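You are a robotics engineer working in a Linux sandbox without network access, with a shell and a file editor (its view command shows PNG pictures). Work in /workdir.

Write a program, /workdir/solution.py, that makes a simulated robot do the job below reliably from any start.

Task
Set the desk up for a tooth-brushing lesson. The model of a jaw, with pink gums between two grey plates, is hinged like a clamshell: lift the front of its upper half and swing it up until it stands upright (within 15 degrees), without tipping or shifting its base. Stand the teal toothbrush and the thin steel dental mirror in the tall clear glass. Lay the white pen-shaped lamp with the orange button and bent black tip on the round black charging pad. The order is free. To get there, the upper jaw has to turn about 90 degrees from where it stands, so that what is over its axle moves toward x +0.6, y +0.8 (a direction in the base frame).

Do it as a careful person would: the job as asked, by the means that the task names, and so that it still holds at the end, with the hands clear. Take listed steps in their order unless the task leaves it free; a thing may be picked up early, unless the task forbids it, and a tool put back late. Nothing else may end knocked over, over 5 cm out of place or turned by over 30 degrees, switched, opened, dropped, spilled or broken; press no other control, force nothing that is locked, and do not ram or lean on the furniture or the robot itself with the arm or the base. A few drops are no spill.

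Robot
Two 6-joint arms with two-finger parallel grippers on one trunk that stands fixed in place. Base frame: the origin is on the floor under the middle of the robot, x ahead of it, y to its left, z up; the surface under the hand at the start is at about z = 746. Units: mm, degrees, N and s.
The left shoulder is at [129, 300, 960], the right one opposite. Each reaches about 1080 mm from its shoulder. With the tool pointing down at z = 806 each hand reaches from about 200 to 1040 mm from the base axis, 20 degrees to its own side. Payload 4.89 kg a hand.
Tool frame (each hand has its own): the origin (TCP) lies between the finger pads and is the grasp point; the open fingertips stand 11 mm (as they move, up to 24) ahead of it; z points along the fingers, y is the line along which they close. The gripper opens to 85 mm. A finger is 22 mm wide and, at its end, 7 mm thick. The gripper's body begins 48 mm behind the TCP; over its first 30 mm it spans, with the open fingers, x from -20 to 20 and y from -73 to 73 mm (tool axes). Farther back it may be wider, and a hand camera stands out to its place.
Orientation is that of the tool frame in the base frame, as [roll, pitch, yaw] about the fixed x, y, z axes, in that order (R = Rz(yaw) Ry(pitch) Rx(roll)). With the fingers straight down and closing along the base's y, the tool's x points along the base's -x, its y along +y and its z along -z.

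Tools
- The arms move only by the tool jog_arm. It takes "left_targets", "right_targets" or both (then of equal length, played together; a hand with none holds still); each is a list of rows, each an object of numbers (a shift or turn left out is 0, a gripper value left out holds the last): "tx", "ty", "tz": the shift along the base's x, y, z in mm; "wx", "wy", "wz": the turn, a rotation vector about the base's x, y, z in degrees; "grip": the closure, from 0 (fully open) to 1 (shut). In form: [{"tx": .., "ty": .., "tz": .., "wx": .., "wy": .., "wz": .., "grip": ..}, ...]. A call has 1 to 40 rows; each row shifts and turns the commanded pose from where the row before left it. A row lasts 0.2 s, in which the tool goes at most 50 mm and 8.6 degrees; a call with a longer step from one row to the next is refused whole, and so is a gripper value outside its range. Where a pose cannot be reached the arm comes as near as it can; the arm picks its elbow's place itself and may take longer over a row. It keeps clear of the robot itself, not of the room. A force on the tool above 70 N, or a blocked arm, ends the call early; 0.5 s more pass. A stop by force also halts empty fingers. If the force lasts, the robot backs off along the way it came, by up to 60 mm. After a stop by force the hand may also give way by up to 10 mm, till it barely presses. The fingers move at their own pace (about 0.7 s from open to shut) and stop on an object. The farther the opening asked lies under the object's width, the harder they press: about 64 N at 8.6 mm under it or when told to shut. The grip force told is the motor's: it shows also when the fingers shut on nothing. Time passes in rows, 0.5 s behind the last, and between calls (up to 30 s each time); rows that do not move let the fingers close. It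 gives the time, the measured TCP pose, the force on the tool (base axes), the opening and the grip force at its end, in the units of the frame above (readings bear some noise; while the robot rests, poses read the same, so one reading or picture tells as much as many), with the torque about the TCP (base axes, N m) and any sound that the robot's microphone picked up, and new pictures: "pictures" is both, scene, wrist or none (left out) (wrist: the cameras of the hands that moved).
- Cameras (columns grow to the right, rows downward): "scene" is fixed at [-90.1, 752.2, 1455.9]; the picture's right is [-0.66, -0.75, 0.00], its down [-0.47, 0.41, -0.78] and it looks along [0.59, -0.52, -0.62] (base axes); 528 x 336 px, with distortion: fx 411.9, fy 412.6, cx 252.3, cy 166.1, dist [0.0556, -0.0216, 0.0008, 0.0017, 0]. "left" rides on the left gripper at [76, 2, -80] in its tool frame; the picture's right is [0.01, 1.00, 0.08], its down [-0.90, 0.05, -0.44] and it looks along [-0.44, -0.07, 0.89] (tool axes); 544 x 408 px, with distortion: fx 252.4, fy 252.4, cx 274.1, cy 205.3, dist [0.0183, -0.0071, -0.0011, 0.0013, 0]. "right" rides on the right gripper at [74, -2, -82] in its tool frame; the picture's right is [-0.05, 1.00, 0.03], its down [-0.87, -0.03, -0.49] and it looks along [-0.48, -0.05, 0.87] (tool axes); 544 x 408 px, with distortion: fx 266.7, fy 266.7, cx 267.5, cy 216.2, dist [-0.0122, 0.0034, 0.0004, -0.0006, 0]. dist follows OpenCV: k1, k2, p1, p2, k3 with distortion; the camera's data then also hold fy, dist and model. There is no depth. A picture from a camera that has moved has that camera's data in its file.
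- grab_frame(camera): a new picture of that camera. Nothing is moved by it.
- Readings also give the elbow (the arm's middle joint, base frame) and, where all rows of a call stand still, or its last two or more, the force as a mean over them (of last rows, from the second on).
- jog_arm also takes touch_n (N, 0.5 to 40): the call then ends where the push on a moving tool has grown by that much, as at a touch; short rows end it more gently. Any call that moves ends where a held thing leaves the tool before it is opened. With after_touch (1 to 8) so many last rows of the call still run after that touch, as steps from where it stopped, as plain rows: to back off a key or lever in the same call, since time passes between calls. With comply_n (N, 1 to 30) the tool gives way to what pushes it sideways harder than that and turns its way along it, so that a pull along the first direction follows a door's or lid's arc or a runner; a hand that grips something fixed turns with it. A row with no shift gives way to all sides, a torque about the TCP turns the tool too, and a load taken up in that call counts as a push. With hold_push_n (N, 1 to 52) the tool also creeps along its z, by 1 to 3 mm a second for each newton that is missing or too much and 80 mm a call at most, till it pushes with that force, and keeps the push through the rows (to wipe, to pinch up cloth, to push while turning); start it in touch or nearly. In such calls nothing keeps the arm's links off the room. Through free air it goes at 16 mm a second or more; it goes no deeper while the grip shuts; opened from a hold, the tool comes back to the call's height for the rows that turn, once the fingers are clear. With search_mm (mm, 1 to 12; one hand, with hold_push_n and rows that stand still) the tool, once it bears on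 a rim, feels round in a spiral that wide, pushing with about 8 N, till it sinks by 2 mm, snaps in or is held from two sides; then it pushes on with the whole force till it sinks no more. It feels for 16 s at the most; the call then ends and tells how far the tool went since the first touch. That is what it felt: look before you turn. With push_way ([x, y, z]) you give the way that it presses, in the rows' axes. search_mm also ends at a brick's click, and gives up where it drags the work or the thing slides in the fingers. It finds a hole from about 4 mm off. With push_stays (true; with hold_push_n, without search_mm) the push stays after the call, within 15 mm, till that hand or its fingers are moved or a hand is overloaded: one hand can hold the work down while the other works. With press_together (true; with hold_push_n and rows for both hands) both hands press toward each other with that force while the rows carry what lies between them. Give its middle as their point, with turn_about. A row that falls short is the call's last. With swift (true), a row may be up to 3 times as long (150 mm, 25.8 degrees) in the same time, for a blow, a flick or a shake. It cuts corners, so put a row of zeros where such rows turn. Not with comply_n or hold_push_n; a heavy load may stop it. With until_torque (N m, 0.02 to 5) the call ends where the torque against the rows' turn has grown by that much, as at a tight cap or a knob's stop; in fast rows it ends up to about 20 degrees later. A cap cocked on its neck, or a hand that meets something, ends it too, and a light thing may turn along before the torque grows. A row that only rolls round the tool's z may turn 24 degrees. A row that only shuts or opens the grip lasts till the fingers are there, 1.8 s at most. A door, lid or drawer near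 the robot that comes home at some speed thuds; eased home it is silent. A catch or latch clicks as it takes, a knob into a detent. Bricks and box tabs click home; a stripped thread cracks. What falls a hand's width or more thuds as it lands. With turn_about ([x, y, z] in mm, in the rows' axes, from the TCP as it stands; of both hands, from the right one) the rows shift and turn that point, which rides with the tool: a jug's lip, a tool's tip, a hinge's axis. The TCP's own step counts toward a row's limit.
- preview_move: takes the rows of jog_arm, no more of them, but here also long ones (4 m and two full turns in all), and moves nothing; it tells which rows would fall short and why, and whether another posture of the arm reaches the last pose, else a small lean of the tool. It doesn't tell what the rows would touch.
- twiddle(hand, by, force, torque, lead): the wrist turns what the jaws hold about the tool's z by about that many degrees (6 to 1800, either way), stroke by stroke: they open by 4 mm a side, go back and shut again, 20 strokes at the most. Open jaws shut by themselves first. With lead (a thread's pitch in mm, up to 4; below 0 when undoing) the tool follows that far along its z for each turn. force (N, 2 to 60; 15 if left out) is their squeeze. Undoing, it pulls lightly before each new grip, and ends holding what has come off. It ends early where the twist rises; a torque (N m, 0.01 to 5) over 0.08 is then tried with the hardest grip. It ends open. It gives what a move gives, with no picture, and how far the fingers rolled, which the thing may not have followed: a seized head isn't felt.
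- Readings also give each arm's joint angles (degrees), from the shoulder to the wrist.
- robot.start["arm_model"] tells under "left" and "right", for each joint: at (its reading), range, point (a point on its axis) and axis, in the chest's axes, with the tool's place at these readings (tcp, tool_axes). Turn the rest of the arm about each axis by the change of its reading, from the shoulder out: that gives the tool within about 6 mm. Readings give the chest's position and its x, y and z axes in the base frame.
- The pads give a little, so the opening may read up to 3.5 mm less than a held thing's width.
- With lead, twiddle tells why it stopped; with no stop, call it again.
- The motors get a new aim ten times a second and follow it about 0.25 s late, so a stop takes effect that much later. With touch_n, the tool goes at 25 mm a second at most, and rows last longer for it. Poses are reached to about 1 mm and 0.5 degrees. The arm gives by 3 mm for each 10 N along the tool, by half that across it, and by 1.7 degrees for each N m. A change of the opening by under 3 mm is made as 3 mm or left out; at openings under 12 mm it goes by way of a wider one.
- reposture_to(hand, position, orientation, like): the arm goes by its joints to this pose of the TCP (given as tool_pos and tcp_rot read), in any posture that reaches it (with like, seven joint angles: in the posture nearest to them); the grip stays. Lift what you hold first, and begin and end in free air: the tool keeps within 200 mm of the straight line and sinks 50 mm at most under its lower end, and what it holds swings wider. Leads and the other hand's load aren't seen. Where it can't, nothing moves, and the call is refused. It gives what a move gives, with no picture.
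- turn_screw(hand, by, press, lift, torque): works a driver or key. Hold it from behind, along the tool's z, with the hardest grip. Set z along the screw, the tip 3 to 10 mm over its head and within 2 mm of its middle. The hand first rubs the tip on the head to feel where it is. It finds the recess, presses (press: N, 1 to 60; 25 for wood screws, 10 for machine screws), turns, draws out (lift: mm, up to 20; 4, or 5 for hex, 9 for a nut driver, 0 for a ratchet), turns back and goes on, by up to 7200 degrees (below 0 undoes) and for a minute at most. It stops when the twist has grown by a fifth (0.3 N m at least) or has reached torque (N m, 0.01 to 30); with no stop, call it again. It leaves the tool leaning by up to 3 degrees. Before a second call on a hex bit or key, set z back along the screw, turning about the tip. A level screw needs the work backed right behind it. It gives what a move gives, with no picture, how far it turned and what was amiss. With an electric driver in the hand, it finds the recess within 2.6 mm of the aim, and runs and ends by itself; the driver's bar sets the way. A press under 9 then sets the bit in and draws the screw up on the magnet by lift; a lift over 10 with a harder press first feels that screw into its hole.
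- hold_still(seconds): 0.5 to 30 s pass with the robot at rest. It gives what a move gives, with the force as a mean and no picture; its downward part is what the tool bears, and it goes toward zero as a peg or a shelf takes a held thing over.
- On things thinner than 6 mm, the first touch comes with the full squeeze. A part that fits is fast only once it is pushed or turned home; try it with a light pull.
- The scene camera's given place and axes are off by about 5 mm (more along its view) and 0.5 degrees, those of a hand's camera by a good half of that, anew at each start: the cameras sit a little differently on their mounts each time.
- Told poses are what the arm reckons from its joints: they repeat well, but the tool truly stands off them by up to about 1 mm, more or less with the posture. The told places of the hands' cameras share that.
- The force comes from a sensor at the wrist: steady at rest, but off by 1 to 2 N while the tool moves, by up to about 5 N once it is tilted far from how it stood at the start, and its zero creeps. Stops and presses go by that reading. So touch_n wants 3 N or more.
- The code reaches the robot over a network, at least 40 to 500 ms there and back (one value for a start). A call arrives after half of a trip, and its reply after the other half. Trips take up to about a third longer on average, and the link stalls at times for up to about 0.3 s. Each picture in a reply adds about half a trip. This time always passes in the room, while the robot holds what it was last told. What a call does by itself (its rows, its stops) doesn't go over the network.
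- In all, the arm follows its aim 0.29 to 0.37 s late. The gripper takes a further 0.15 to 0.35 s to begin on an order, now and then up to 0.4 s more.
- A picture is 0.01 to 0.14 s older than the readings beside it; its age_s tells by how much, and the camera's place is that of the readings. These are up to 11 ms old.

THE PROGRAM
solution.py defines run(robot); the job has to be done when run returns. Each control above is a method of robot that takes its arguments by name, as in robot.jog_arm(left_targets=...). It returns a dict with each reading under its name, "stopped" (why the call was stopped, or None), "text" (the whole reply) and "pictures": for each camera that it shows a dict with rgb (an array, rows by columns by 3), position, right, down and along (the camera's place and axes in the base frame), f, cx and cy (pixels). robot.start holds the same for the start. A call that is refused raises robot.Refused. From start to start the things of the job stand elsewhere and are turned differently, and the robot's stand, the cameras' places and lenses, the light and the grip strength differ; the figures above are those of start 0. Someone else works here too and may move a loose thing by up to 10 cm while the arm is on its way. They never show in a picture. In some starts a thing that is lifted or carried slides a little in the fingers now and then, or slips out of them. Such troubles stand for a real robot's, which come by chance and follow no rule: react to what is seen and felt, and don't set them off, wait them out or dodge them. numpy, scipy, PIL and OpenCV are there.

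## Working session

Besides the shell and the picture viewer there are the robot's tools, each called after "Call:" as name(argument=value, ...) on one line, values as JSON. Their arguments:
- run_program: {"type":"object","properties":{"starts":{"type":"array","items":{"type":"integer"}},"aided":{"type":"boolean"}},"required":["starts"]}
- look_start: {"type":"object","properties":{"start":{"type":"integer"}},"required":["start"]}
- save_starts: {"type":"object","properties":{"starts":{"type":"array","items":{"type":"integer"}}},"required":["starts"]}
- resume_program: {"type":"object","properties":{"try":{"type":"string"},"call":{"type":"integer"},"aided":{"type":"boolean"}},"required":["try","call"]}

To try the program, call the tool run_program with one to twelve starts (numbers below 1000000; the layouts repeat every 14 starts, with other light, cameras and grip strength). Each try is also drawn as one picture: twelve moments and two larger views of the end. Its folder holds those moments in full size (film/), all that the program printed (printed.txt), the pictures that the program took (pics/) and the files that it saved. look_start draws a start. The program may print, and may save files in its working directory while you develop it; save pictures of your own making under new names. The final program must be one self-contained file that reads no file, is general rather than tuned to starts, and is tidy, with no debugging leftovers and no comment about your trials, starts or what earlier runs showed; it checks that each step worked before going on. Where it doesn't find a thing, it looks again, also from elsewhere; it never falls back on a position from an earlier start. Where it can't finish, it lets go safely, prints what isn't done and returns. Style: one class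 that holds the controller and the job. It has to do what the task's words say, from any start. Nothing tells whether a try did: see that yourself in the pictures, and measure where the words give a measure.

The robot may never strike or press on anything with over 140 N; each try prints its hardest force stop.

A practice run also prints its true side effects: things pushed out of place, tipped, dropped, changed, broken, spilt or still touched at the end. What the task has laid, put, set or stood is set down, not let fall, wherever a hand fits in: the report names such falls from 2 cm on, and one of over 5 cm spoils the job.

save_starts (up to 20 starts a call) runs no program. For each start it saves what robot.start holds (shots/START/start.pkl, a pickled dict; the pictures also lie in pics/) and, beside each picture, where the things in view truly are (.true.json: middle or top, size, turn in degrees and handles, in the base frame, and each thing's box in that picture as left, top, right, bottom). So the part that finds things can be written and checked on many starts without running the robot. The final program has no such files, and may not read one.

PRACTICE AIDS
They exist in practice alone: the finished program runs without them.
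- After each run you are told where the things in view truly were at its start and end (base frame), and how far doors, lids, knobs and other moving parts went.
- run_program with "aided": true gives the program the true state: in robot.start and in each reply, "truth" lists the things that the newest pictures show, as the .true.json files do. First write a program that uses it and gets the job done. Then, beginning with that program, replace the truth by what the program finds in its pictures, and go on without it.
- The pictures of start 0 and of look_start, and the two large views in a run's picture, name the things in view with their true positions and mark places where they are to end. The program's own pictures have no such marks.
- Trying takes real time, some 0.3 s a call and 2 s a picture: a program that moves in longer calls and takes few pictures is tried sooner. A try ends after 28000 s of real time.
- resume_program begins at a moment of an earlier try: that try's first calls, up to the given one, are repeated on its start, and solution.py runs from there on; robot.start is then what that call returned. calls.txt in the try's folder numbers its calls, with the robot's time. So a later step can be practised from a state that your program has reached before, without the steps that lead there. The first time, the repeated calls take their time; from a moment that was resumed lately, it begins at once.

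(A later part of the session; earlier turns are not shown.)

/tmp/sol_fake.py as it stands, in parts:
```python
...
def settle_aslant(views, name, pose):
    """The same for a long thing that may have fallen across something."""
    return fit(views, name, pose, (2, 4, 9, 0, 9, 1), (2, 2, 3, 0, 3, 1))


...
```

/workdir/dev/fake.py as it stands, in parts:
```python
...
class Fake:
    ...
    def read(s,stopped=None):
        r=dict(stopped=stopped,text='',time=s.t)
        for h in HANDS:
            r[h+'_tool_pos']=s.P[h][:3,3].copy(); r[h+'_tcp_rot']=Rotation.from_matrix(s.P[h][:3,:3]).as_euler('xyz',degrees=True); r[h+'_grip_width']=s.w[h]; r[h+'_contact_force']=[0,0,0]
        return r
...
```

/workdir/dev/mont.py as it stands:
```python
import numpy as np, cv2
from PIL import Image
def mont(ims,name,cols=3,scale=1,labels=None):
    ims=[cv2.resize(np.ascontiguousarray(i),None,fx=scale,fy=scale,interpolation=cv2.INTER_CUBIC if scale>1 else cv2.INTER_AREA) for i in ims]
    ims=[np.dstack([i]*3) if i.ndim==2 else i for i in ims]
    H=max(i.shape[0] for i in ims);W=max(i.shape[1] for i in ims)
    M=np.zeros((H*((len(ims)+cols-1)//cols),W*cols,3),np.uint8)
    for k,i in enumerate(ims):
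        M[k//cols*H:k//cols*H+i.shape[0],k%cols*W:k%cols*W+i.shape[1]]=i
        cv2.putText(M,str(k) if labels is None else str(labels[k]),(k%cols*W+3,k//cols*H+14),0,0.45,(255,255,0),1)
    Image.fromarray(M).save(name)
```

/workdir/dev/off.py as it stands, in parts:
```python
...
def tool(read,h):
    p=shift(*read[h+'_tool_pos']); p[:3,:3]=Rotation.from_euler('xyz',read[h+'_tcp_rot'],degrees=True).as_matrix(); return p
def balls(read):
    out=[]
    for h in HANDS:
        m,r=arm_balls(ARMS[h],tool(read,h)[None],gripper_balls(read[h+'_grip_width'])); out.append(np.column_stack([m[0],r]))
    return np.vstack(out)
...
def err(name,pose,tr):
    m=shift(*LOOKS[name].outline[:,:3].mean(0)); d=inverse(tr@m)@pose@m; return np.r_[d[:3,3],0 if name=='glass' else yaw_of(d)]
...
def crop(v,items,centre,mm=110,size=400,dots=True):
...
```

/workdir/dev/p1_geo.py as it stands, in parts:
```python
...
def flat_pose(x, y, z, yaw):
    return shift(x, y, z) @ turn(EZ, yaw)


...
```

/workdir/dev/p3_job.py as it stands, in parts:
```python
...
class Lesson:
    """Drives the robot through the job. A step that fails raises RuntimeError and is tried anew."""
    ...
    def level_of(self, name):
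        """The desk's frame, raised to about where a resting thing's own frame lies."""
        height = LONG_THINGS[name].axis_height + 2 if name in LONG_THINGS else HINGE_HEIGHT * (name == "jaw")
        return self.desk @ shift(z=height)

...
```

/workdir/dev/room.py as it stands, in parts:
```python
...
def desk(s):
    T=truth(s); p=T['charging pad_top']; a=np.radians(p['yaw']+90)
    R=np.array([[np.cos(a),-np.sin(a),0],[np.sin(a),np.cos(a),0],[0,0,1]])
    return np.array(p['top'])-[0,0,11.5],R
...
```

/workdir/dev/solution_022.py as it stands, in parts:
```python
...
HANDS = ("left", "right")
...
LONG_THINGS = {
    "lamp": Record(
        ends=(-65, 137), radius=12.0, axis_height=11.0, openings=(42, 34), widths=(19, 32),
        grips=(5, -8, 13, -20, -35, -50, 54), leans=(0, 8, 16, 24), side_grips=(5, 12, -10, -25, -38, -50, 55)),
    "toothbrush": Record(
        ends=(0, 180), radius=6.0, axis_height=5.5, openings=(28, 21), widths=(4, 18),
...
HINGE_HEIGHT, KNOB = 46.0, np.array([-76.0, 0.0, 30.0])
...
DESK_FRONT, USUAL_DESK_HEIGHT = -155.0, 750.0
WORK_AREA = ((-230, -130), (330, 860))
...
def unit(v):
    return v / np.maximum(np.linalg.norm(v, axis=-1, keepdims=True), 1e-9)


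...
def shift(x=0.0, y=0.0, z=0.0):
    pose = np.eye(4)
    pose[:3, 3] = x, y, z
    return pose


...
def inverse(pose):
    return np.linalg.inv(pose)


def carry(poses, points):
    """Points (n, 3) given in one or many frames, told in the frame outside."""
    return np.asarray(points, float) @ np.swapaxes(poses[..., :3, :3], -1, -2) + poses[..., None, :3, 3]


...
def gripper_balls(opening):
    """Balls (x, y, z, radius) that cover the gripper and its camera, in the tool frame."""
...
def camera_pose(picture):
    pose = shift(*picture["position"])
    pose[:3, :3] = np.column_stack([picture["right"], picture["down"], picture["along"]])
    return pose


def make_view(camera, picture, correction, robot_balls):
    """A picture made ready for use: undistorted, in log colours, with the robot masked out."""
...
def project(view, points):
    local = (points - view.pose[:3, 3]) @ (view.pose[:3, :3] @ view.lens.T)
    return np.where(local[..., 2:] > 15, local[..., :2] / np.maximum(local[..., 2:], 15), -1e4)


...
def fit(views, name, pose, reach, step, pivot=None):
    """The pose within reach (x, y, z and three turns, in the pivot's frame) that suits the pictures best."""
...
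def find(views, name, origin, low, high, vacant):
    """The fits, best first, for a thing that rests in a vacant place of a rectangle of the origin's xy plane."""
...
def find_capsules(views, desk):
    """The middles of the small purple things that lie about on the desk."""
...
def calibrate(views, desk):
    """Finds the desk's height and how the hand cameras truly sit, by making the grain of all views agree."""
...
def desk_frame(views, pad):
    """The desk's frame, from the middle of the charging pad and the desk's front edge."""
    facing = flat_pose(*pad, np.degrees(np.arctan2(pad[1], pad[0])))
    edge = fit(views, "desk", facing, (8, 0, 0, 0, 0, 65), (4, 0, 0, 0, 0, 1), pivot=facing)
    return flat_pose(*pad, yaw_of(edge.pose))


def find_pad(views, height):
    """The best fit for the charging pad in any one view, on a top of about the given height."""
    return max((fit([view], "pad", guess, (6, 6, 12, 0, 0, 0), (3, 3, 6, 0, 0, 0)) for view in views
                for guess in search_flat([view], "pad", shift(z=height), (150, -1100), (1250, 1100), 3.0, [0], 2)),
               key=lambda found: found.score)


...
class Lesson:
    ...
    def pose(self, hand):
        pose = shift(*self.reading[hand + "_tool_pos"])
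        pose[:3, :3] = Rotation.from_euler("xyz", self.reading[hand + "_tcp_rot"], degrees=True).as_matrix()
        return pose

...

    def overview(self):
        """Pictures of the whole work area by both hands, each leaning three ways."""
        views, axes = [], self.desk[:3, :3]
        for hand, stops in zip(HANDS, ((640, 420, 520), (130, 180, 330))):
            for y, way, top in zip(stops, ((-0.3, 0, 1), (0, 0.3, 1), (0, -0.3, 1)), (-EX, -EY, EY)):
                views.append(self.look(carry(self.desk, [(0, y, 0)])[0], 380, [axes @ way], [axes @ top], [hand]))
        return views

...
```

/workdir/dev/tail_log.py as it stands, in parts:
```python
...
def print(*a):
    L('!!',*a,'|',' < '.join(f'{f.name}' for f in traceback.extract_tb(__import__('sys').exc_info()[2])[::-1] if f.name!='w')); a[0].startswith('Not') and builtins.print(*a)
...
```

View /tmp/m74.png

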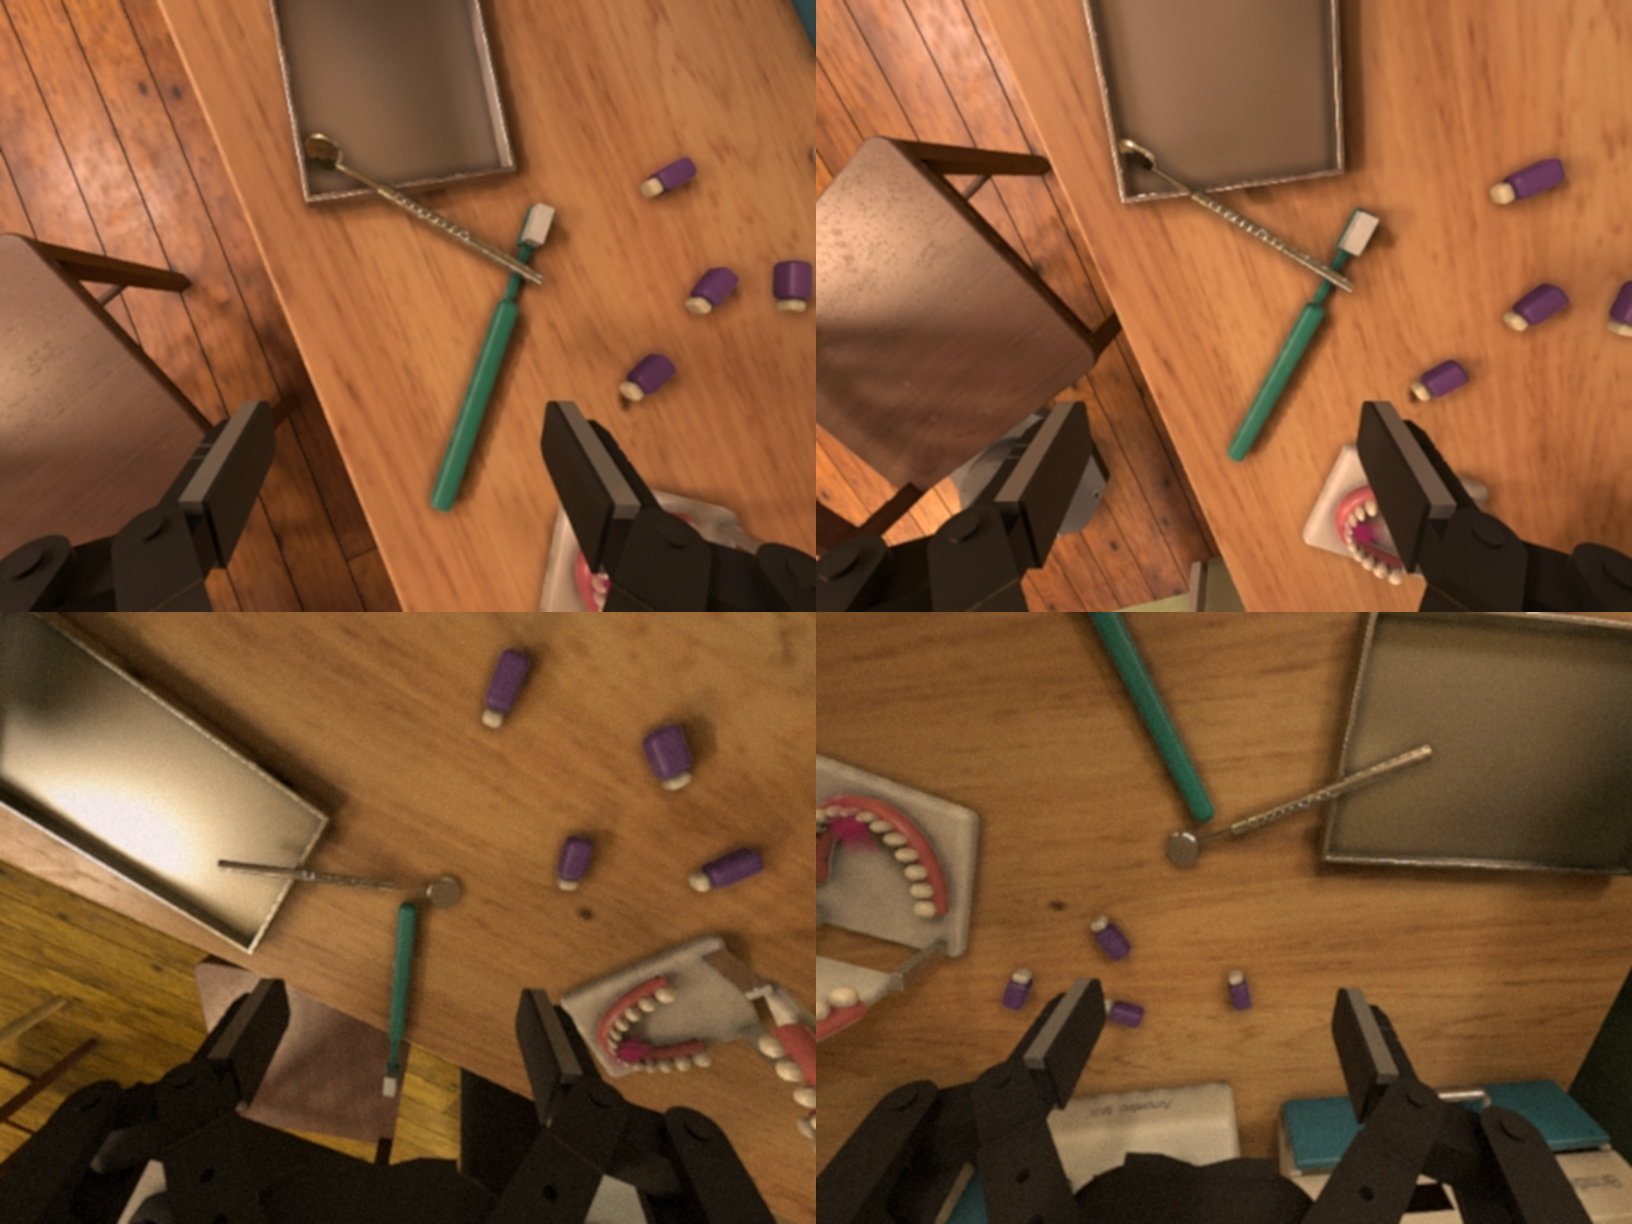

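```bash
cd /workdir/dev && ls; nproc; cat > fallen_data.py <<'E'
"""Collects pairs of close views of a lying mirror from logged runs and from clean runs."""
import sys,glob,json,pickle,os
sys.path.insert(0,'/workdir/dev')
from solution_022 import *
from PIL import Image
MOUNT={'left':((76,2,-80),(0.01,1,0.08),(-0.9,0.05,-0.44),(-0.44,-0.07,0.89)),'right':((74,-2,-82),(-0.05,1,0.03),(-0.87,-0.03,-0.49),(-0.48,-0.05,0.87))}
def load(f):
    p=json.load(open(f[:-3]+'json')); p['rgb']=np.asarray(Image.open(f).convert('RGB')); return p
def clean_run(run):
    fs=sorted(glob.glob(f'/workdir/runs/{run}/pics/*.png')); out=[]
    mounts={}
    for h in HANDS:
        c=camera_pose(load(f'/workdir/runs/{run}/pics/000_{h}.png'))
        m=shift(75,0,-81); m[:3,:3]=np.diag([-1,1,-1.])@c[:3,:3]; mounts[h]=m
    for f in fs:
        n,cam=os.path.basename(f)[:-4].split('_'); p=load(f); balls=np.zeros((0,4))
        if cam!='scene':
            g=gripper_balls(85); balls=np.column_stack([carry(camera_pose(p)@inverse(mounts[cam]),g[:,:3]),g[:,3]])
        out.append(Record(n=int(n),cam=cam,pic=p,balls=balls))
    V=[make_view(e.cam,e.pic,np.eye(4),e.balls) for e in out[3:12]]
    pad=find_pad(V[:3],USUAL_DESK_HEIGHT); desk=desk_frame(V[:3],pad.pose[:3,3]); desk[2,3]=USUAL_DESK_HEIGHT
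    V=V[:2]+V[3:]; ft=calibrate(V,desk); pad=fit(V,'pad',ft.desk,(40,40,0,0,0,0),2.0); desk=desk_frame(V,pad.pose[:3,3])
    places={'pad':desk}; vac=lambda n,p:np.ones(len(p),bool)
    for name in('tray','glass','jaw','toothbrush'):
        h=LONG_THINGS[name].axis_height+2 if name in LONG_THINGS else HINGE_HEIGHT*(name=='jaw')
        places[name]=find(V,name,desk@shift(z=h),*WORK_AREA,vac)[0].pose
    print(run,ft.support,desk[:3,3],{k:v[:3,3].round() for k,v in places.items()},mounts['left'].round(2))
    return dict(pics=[vars(e) for e in out],desk=desk,cor=ft.corrections,places=places,capsules=find_capsules(V,desk))
if __name__=='__main__':
    for run in sys.argv[1:]: pickle.dump(clean_run(run),open(f'/tmp/{run}.pkl','wb'))
E
python fallen_data.py 022_start74 022_start69
python - <<'E'
import pickle,glob,numpy as np
for f in sorted(glob.glob('/workdir/runs/0*/log.pkl')):
    try: log=pickle.load(open(f,'rb'))
    except Exception as e: continue
    if not isinstance(log,list) or not log or 'tag' not in log[0] or 'T' not in log[0]: continue
    seen={}
    for i,e in enumerate(log):
        m=e['T'].get('mouth mirror'); t=e['T'].get('instrument tray')
        if m and t and 'mouth mirror' in e.get('fresh',[]) and not any(v[0]=='mirror' for v in e.get('loads',{}).values()) and m['centre'][2]<t['centre'][2]+30 and m['centre'][2]>700:
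            if np.hypot(*np.subtract(m['centre'],t['centre'])[:2])>50 or m['centre'][2]>t['centre'][2]+3:
                seen.setdefault((tuple(m['centre']),m['yaw'],m.get('tilt'),m['centre'][2]-t['centre'][2]),[]).append(i)
    for k,v in seen.items(): print(f.split('/')[-2],k,v)
E
```

```text
a.png
b.png
base.py
build.sh
cache
cam.py
ed.py
f.sh
fake.py
m1.png
m_left.png
m_right.png
m_scene.png
mont.py
off.py
p1_geo.py
p2_vision.py
p3_010.py
p3_job.py
p3_old.py
rep.sh
room.py
sheet4.py
solution_019.py
solution_022.py
summ.py
t1.py
t10.py
t11.py
t12.py
t13.py
t14.py
t2.py
t20.py
t21.py
t3.py
t4.py
t5.py
t6.py
t7.py
t8.py
t9.py
t_cal.py
t_cal2.py
t_desk.py
t_find.py
t_show.py
tail_aided.py
tail_drop.py
tail_exp.py
tail_jaw.py
tail_log.py
why.py
2
022_start74 1742 [ 602.21798432 -696.72330174  753.63976147] {'pad': array([ 602., -697.,  754.]), 'tray': array([1095., -220.,  755.]), 'glass': array([ 900., -682.,  754.]), 'jaw': array([ 845., -486.,  800.]), 'toothbrush': array([ 843., -332.,  759.])} [[-5.0e-02 -8.8e-01 -4.8e-01  7.5e+01]
 [ 1.0e+00 -7.0e-02  3.0e-02  0.0e+00]
 [-6.0e-02 -4.7e-01  8.8e-01 -8.1e+01]
 [ 0.0e+00  0.0e+00  0.0e+00  1.0e+00]]
022_start69 1574 [ 499.84574651 -167.46538228  757.25421986] {'pad': array([ 500., -167.,  757.]), 'tray': array([493., 537., 755.]), 'glass': array([566.,  34., 757.]), 'jaw': array([523., 154., 803.]), 'toothbrush': array([513., 361., 762.])} [[ 2.0e-02 -8.7e-01 -4.9e-01  7.5e+01]
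 [ 1.0e+00  3.0e-02 -2.0e-02  0.0e+00]
 [ 3.0e-02 -4.9e-01  8.7e-01 -8.1e+01]
 [ 0.0e+00  0.0e+00  0.0e+00  1.0e+00]]
004_start1 ((521.0, 428.0, 759.0), -68.0, 155, 8.0) [26, 27, 28, 29, 30, 31]
004_start1 ((606.0, 332.0, 748.0), -44.0, 0, -3.0) [33, 34, 35, 36, 37, 38, 39, 40, 41, 42, 43, 44, 45, 46, 47, 48, 49, 50, 51]
012_start42 ((435.0, 562.0, 758.0), 108.0, 4, 5.0) [30, 31, 32]
013_start47 ((505.0, -57.0, 749.0), -133.0, 165, -3.0) [29, 30, 31, 32, 33]
013_start51 ((667.0, 72.0, 750.0), -18.0, 160, -3.0) [36, 37, 38, 39, 40]
017_start46 ((918.0, -300.0, 765.0), 119.0, 6, 4.0) [25, 26, 27, 28, 29, 30, 31, 32, 33, 34, 35, 36, 37, 38, 39, 40, 41, 42, 43, 44, 45, 46, 47, 48, 49, 50, 51, 52, 53, 54, 55, 56, 57, 58, 59, 60, 61, 62, 63, 64, 65, 66, 67, 68, 69, 70, 71, 72, 73, 74, 75, 76, 77, 78, 79, 80, 81, 82, 83, 84, 85, 86, 87, 88, 89, 90, 91, 92, 93, 94, 95, 96, 97, 98, 99, 100, 101, 102, 103, 104, 105, 106, 107, 108, 109, 110, 111]
017_start48 ((431.0, 467.0, 763.0), -155.0, 159, -3.0) [41, 42, 43, 44, 45, 46, 47, 48]
017_start53 ((537.0, 364.0, 750.0), -129.0, 0, -4.0) [27, 28, 29]
017_start54 ((482.0, 24.0, 761.0), -109.0, 0, -3.0) [25, 26, 27, 28, 29]
017_start55 ((655.0, 54.0, 760.0), -22.0, 167, -4.0) [29, 30, 31]
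```

```bash
cd /workdir/dev && cat off.py | head -40; cat > fallen_cases.py <<'E'
import sys,glob,pickle
from solution_022 import *
cases=[]
for f in sorted(glob.glob('/workdir/runs/0*/log.pkl')):
    run=f.split('/')[-2]
    try: log=pickle.load(open(f,'rb'))
    except Exception as e: continue
    if not isinstance(log,list) or not log or 'tag' not in log[0] or 'T' not in log[0] or 'cor' not in log[0] or 'desk' not in log[0]: continue
    i=0; per={}
    def mk(e):
        balls=[]
        for h in HANDS:
            P=shift(*e['read'][h+'_tool_pos']); P[:3,:3]=Rotation.from_euler('xyz',e['read'][h+'_tcp_rot'],degrees=True).as_matrix()
            g=gripper_balls(e['read'][h+'_grip_width']); balls.append(np.column_stack([carry(P,g[:,:3]),g[:,3]]))
        return (e['cam'],e['pic'],e['cor'][e['cam']],np.vstack(balls))
    while i<len(log)-1:
        e,g=log[i],log[i+1]
        m=g['T'].get('mouth mirror')
        kind=None
        if e['tag'].endswith('inspect') and g['tag']==e['tag']: kind,n='pair',2
        elif e['tag'].endswith('overview') and all(x['tag']==e['tag'] for x in log[i:i+6]) and i+6<len(log): kind,n='over',6
        elif e['tag'].endswith('pick'): kind,n='single',1
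        if not kind: i+=1; continue
        grp=log[i:i+n]; i+=n; g=grp[-1]; m=g['T'].get('mouth mirror')
        if not m or any(v[0]=='mirror' for v in g['loads'].values()): continue
        ref=log[min(i,len(log)-1)] if 'survey' in g['tag'] else g
        if not(0<m['centre'][2]-ref['desk'][2,3]<35): continue
        if kind!='over':
            if not all('mouth mirror' in x['fresh'] for x in grp): continue
            vs=[make_view(*mk(x)) for x in grp]
            px=[project(v,np.array(m['centre'],float)) for v in vs]
            if any(np.abs(p-(272,190)).max()>130 for p in px) or any(np.linalg.norm(v.pose[:3,3]-m['centre'])>(450 if kind=='pair' else 190) for v in vs): continue
        key=(kind,tuple(m['centre'])); per[key]=per.get(key,0)+1
        if per[key]>4: continue
        t=g['T'].get('instrument tray'); fallen=bool(t and (np.hypot(*np.subtract(m['centre'],t['centre'])[:2])>50 or m['centre'][2]>t['centre'][2]+3))
        cases.append(dict(run=run,i=i-n,kind=kind,views=[mk(dict(x,cor=ref['cor'])) for x in grp],desk=ref['desk'],places=ref['places'],centre=np.array(m['centre']),yaw=m['yaw'],fallen=fallen,tilt=m.get('tilt')))
for run,lo,hi,centre,yaw in(('022_start74',120,330,(985,-279,769),71),('022_start69',130,380,None,None)):
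    d=pickle.load(open(f'/tmp/{run}.pkl','rb')); P=[e for e in d['pics'] if lo<=e['n']<=hi]
    mk=lambda e:(e['cam'],e['pic'],d['cor'][e['cam']],e['balls'])
    a,b=[make_view(*mk(e)) for e in P[:2]]
    def tri(p,q):
        A=0;B=0
        for v,x in((a,p),(b,q)):
            r=unit(v.pose[:3,:3]@inverse(v.lens)@np.r_[np.array(x)/1.5,1]); M=np.eye(3)-np.outer(r,r); A=A+M;B=B+M@v.pose[:3,3]
        return np.linalg.solve(A,B)
    foot,head=(tri((542,281),(536,288)),tri((321,150),(320,153))) if '74' in run else (tri((219,251),(616,137)),tri((443,279),(368,237)))
    ax=unit(head-foot); centre=foot+75*ax; yaw=np.degrees(np.arctan2(ax[1],ax[0])); print(run,foot,head,centre,yaw,np.linalg.norm(head-foot),d['desk'][2,3])
    k=0;cnt=0
    while k<len(P)-1:
        grp=P[k:k+2]; vs=[make_view(*mk(e)) for e in grp]
        if [e['cam'] for e in P[k:k+6]]==['left']*3+['right']*3:
            if cnt<3: cases.append(dict(run=run,i=P[k]['n'],kind='over',views=[mk(e) for e in P[k:k+6]],desk=d['desk'],places=d['places'],centre=centre,yaw=yaw,fallen=True,tilt=0))
            k+=6;cnt+=1; continue
        k+=2
        if all(np.abs(project(v,centre)-(272,190)).max()<130 and np.linalg.norm(v.pose[:3,3]-centre)<450 for v in vs):
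            if sum(c['run']==run and c['kind']=='pair' for c in cases)<8: cases.append(dict(run=run,i=grp[0]['n'],kind='pair',views=[mk(e) for e in grp],desk=d['desk'],places=d['places'],centre=centre,yaw=yaw,fallen=True,tilt=0))
pickle.dump(cases,open('/tmp/mcases.pkl','wb'))
import collections; print(collections.Counter((c['kind'],c['fallen']) for c in cases))
for c in cases:
    if c['fallen']: print(c['run'],c['i'],c['kind'],end='; ')
E
python fallen_cases.py
```

```text
import pickle, time, glob, sys
exec(open('/workdir/dev/p1_geo.py').read()+open('/workdir/dev/p2_vision.py').read())
from mont import mont
np.set_printoptions(suppress=True,precision=1,linewidth=200)
ARMS={'left':Record(base=np.array([60,420,960.]),side=-1),'right':Record(base=np.array([60,-420,960.]),side=1)}
def tool(read,h):
    p=shift(*read[h+'_tool_pos']); p[:3,:3]=Rotation.from_euler('xyz',read[h+'_tcp_rot'],degrees=True).as_matrix(); return p
def balls(read):
    out=[]
    for h in HANDS:
        m,r=arm_balls(ARMS[h],tool(read,h)[None],gripper_balls(read[h+'_grip_width'])); out.append(np.column_stack([m[0],r]))
    return np.vstack(out)
def V(l,cor=None):
    v=make_view(l['cam'],l['pic'],(cor or {}).get(l['cam'],np.eye(4)),balls(l['read'])); v.l=l; return v
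def rgb(v,mask=False): return np.clip((np.exp(v.colour)-10)*(0.5+0.5*v.clear[...,None] if mask else 1),0,255).astype(np.uint8)
def draw(v,items,mask=False):
    im=rgb(v,mask)
    for name,pose in items:
        o=LOOKS[name].outline; p=carry(pose,o[:,:3]); t=o[:,3:6]@pose[:3,:3].T
        for x,y in project(v,p+o[:,6:7]*unit(np.cross(p-v.pose[:3,3],t))):
            if 0<=x<im.shape[1]-1 and 0<=y<im.shape[0]-1: im[int(y+.5),int(x+.5)]=(0,255,255)
    return im
NAMES={'lamp':'curing light','toothbrush':'toothbrush','mirror':'mouth mirror','glass':'tall glass','jaw':'upper jaw','tray':'instrument tray'}
def true(T,name):
    if name=='pad': p=T['charging pad_top']; return flat_pose(*p['top'][:2],p['top'][2]-11.5,p['yaw']+90)
    t=T[NAMES[name]]
    if name=='tray': return flat_pose(*t['centre'][:2],t['foot_top_z'][0],t['yaw'])
    if name=='glass': return shift(*t['centre'][:2],t['centre'][2]-70)
    if name=='jaw': return flat_pose(*t['pivot'],np.degrees(np.arctan2(t['axis'][1],t['axis'][0]))-90)
    th=LONG_THINGS[name]
    return flat_pose(*t['centre'][:2],t['foot_top_z'][0]+th.axis_height,t['yaw'])@shift(-np.mean(th.ends),4 if name=='lamp' else 0)
def err(name,pose,tr):
    m=shift(*LOOKS[name].outline[:,:3].mean(0)); d=inverse(tr@m)@pose@m; return np.r_[d[:3,3],0 if name=='glass' else yaw_of(d)]
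def load(f):
    f=glob.glob(f'/workdir/runs/{f}/log.pkl')[0]; L=pickle.load(open(f,'rb'))
    return L,pickle.load(open('/workdir/dev/cache/'+f.split('/')[-2]+'_cal.pkl','rb'))
def crop(v,items,centre,mm=110,size=400,dots=True):
    c=project(v,centre); r=mm*v.lens[0,0]/np.linalg.norm(centre-v.pose[:3,3]); s=size/(2*r)
    M=np.array([[s,0,size/2-s*c[0]],[0,s,size/2-s*c[1]]]); im=cv2.warpAffine(rgb(v),M,(size,size),flags=cv2.INTER_CUBIC)
    im=np.clip(im*(200/max(np.percentile(im,97),30)),0,255).astype(np.uint8)
022_start74 [ 980.05180019 -354.09098086  761.50556487] [1006.46065863 -214.39188645  773.82423976] [ 993.93113109 -280.67130006  767.97971692] 79.29507364951226 142.70604238972663 753.639761467024
022_start69 [474.88239485 482.47205214 778.08301919] [509.52426028 344.76649789 758.15028323] [493.00200902 410.44442082 767.65709436] -75.87940699158833 143.38825779808056 757.2542198590464
Counter({('over', False): 53, ('pair', False): 49, ('single', False): 45, ('pair', True): 32, ('single', True): 9, ('over', True): 8})
012_start42 30 pair; 012_start42 32 single; 013_start47 29 pair; 013_start47 31 pair; 013_start47 33 single; 013_start51 36 pair; 013_start51 38 pair; 013_start51 40 single; 017_start46 25 pair; 017_start46 29 over; 017_start46 35 pair; 017_start46 37 pair; 017_start46 39 pair; 017_start46 46 over; 017_start46 63 over; 017_start46 80 over; 017_start46 111 single; 017_start48 41 pair; 017_start48 43 single; 017_start48 44 pair; 017_start48 46 pair; 017_start48 48 single; 017_start53 27 pair; 017_start53 29 single; 017_start54 25 pair; 017_start54 27 pair; 017_start54 29 single; 017_start55 29 pair; 017_start55 31 single; 022_start74 120 pair; 022_start74 127 pair; 022_start74 139 over; 022_start74 163 pair; 022_start74 169 pair; 022_start74 177 pair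; 022_start74 184 pair; 022_start74 226 pair; 022_start74 233 pair; 022_start74 258 over; 022_start69 130 pair; 022_start69 137 pair; 022_start69 144 over; 022_start69 168 pair; 022_start69 176 pair; 022_start69 195 pair; 022_start69 214 pair; 022_start69 236 pair; 022_start69 242 pair; 022_start69 275 over; 
```

```bash
cd /workdir/dev && tail -12 off.py; cat mont.py; cat > t30.py <<'E'
from off import *
exec(open('/workdir/dev/p3_job.py').read())
cases=pickle.load(open('/tmp/mcases.pkl','rb'))
def job(c):
    s=Lesson.__new__(Lesson); s.desk=c['desk']; s.places={k:v for k,v in c['places'].items() if k!='mirror'}; s.capsules=[]; s.jaw_angle=90; s.in_glass={}; return s
def tpose(c): return flat_pose(*c['centre'],c['yaw'])@shift(-75)
if __name__=='__main__':
    ims=[];seen=set()
    for c in cases:
        if not c['fallen'] or c['kind']!='pair': continue
        vs=[make_view(*a) for a in c['views']]; T=tpose(c)
        f=fit(vs,'held mirror',T,(4,4,9,0,12,2),(2,2,3,0,3,1)); g=settle_aslant(vs,'mirror',f.pose)
        s=job(c); level=s.level_of('mirror'); level[2,3]-=2; around=carry(inverse(s.desk),[c['centre']])[0,:2]
        fits=find(vs,'mirror',level,around-230,around+230,s.vacant); f2=max([settle_aslant(vs,'mirror',r.pose) for r in fits],key=lambda r:r.score)
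        print(c['run'],c['i'],'held %.2f'%f.score,err('mirror',f.pose,T),'mirror %.2f'%g.score,'found %.2f'%f2.score,err('mirror',f2.pose,T))
        if c['run'] not in seen: seen.add(c['run']); ims+=[crop(v,[],c['centre'].astype(float),95,330) for v in vs]
    ims+=[0*ims[0]]*(-len(ims)%6)
    cv2.imwrite('/tmp/fallen1.png',np.vstack([np.hstack(ims[i:i+6]) for i in range(0,len(ims),6)])[...,::-1])
E
OMP_NUM_THREADS=1 python t30.py
```

```text
        LOOKS[name].outline=make(*x); return np.mean([agreement(vs,name,p[None],blur)[0] for vs,p in data])
    for r in range(rounds):
        blur=1.5 if r==0 else 0
        for it in range(3):
            for i in range(len(x)):
                c=x[i]+steps[i]*np.arange(-4,5)/(1+r); s=[sc(np.r_[x[:i],a,x[i+1:]],blur) for a in c]; x[i]=c[np.argmax(s)]
        print(x,round(sc(x,0),3))
        if refit:
            for d in data: d[1]=fit(d[0],name,d[1],*refit).pose
    return x
def LOG(f): return pickle.load(open(glob.glob(f'/workdir/runs/{f}/log.pkl')[0],'rb'))
def W(l): return V(l,l['cor'])
import numpy as np, cv2
from PIL import Image
def mont(ims,name,cols=3,scale=1,labels=None):
    ims=[cv2.resize(np.ascontiguousarray(i),None,fx=scale,fy=scale,interpolation=cv2.INTER_CUBIC if scale>1 else cv2.INTER_AREA) for i in ims]
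    ims=[np.dstack([i]*3) if i.ndim==2 else i for i in ims]
    H=max(i.shape[0] for i in ims);W=max(i.shape[1] for i in ims)
    M=np.zeros((H*((len(ims)+cols-1)//cols),W*cols,3),np.uint8)
    for k,i in enumerate(ims):
        M[k//cols*H:k//cols*H+i.shape[0],k%cols*W:k%cols*W+i.shape[1]]=i
        cv2.putText(M,str(k) if labels is None else str(labels[k]),(k%cols*W+3,k//cols*H+14),0,0.45,(255,255,0),1)
    Image.fromarray(M).save(name)
012_start42 30 held 0.55 [-2.5  0.5 -7.7 -0.1] mirror 0.51 found 0.51 [-2.8  0.9  0.8  0. ]
013_start47 29 held 0.63 [ 0.1  1.  -3.7 -2.5] mirror 0.62 found 0.62 [-1.  -0.5  1.9 -0.6]
013_start47 31 held 0.61 [-1.7  0.6 -2.1 -2.4] mirror 0.60 found 0.60 [-1.5 -0.4  1.6 -0.7]
013_start51 36 held 0.41 [-0.6 -0.3  1.4 -0.7] mirror 0.41 found 0.41 [-0.4 -1.   0.4  0.3]
013_start51 38 held 0.52 [-0.7 -0.2  1.8 -0.6] mirror 0.51 found 0.52 [-0.8 -0.5  1.5 -0.3]
017_start46 25 held 0.54 [ 1.5 -0.7 -1.2  0.7] mirror 0.47 found 0.47 [ 1.7 -0.4 -1.6  0.3]
017_start46 35 held 0.46 [ 1.8  1.4 -8.  -1.7] mirror 0.45 found 0.45 [ 2.2  0.7 -5.2 -0.4]
017_start46 37 held 0.61 [ 1.5 -0.9 -1.7  0.7] mirror 0.53 found 0.53 [ 1.9 -0.5 -2.8  0.2]
017_start46 39 held 0.60 [ 1.5 -0.8 -1.1  0.6] mirror 0.54 found 0.51 [ 1.9 -0.5 -2.  -0.7]
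017_start48 41 held 0.57 [-0.  -0.4  2.4 -0.7] mirror 0.45 found 0.45 [ 0.2 -0.5 -0.9 -0.4]
017_start48 44 held 0.62 [-0.5 -0.9  1.2 -0.4] mirror 0.43 found 0.43 [-0.5 -0.1  1.3 -0.8]
017_start48 46 held 0.61 [-0.8 -1.   1.2 -0.3] mirror 0.42 found 0.43 [ 0.  -0.1  0.3 -0.8]
017_start53 27 held 0.56 [-1.5  2.9  1.4 -0.5] mirror 0.52 found 0.52 [-2.5 -0.1  0.  -0.4]
017_start54 25 held 0.55 [-1.8 -0.5 -2.3 -1.5] mirror 0.52 found 0.52 [-0.  -1.  -0.3 -0.3]
017_start54 27 held 0.56 [-1.4 -1.   0.  -0.6] mirror 0.50 found 0.50 [-1.1 -1.   0.7 -0.5]
017_start55 29 held 0.47 [-2.  -0.1  1.3 -0.4] mirror 0.53 found 0.53 [-0.6 -0.4  2.7 -0.3]
022_start74 120 held 0.46 [1.4 1.6 1.8 1.2] mirror 0.42 found 0.27 [-232.3  -61.7   -1.8   12.8]
022_start74 127 held 0.42 [ 2.4  2.9 -2.5  1. ] mirror 0.30 found 0.37 [ 95.9 -24.9  -6.9 129.4]
022_start74 163 held 0.45 [0.4 1.6 3.4 0.8] mirror 0.39 found 0.26 [-41.2 -76.5 -12.7 128.5]
022_start74 169 held 0.43 [0.4 1.1 4.4 0.9] mirror 0.39 found 0.28 [-230.2  -61.9   -7.1   14.5]
022_start74 177 held 0.45 [ 2.   2.1 -4.5  0.2] mirror 0.32 found 0.28 [ 30.3   4.1 -10.6  39.9]
022_start74 184 held 0.40 [1.4 1.1 4.8 2. ] mirror 0.31 found 0.29 [-134.    33.   -21.5   -1.8]
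022_start74 226 held 0.45 [0.6 1.6 1.3 0.8] mirror 0.38 found 0.26 [ -24.3  -11.7   -9.3 -157.3]
022_start74 233 held 0.48 [0.1 1.8 2.7 1. ] mirror 0.30 found 0.30 [ 1.   6.6 -2.2  4.5]
022_start69 130 held 0.44 [ 3.4 -0.1 -0.8 -1. ] mirror 0.34 found 0.26 [-43.2  -2.3  -6.9  62.6]
022_start69 137 held 0.44 [ 3.5 -0.2  0.3 -1.3] mirror 0.34 found 0.31 [ 2.8  2.1 -6.8 -4.2]
022_start69 168 held 0.47 [ 4.8  0.  -0.3 -0.9] mirror 0.38 found 0.37 [ 3.7 -0.3  0.5  0.2]
022_start69 176 held 0.42 [3.4 0.4 2.3 0.5] mirror 0.35 found 0.37 [-214.1    0.6   -2.2  154.3]
022_start69 195 held 0.51 [ 2.4 -0.9  0.8 -0.3] mirror 0.48 found 0.48 [ 2.4 -1.   0.9 -0.4]
022_start69 214 held 0.38 [ 0.2 -0.3 -5.9  1.3] mirror 0.39 found 0.38 [ 1.5 -0.7  0.8  0.9]
022_start69 236 held 0.43 [ 3.4 -0.5 -0.3 -1.2] mirror 0.34 found 0.33 [ 2.3 -1.2  1.5 -1.5]
022_start69 242 held 0.41 [ 3.6 -0.4  0.4 -1.2] mirror 0.38 found 0.37 [ 3.5 -0.6  0.8 -1.3]
```

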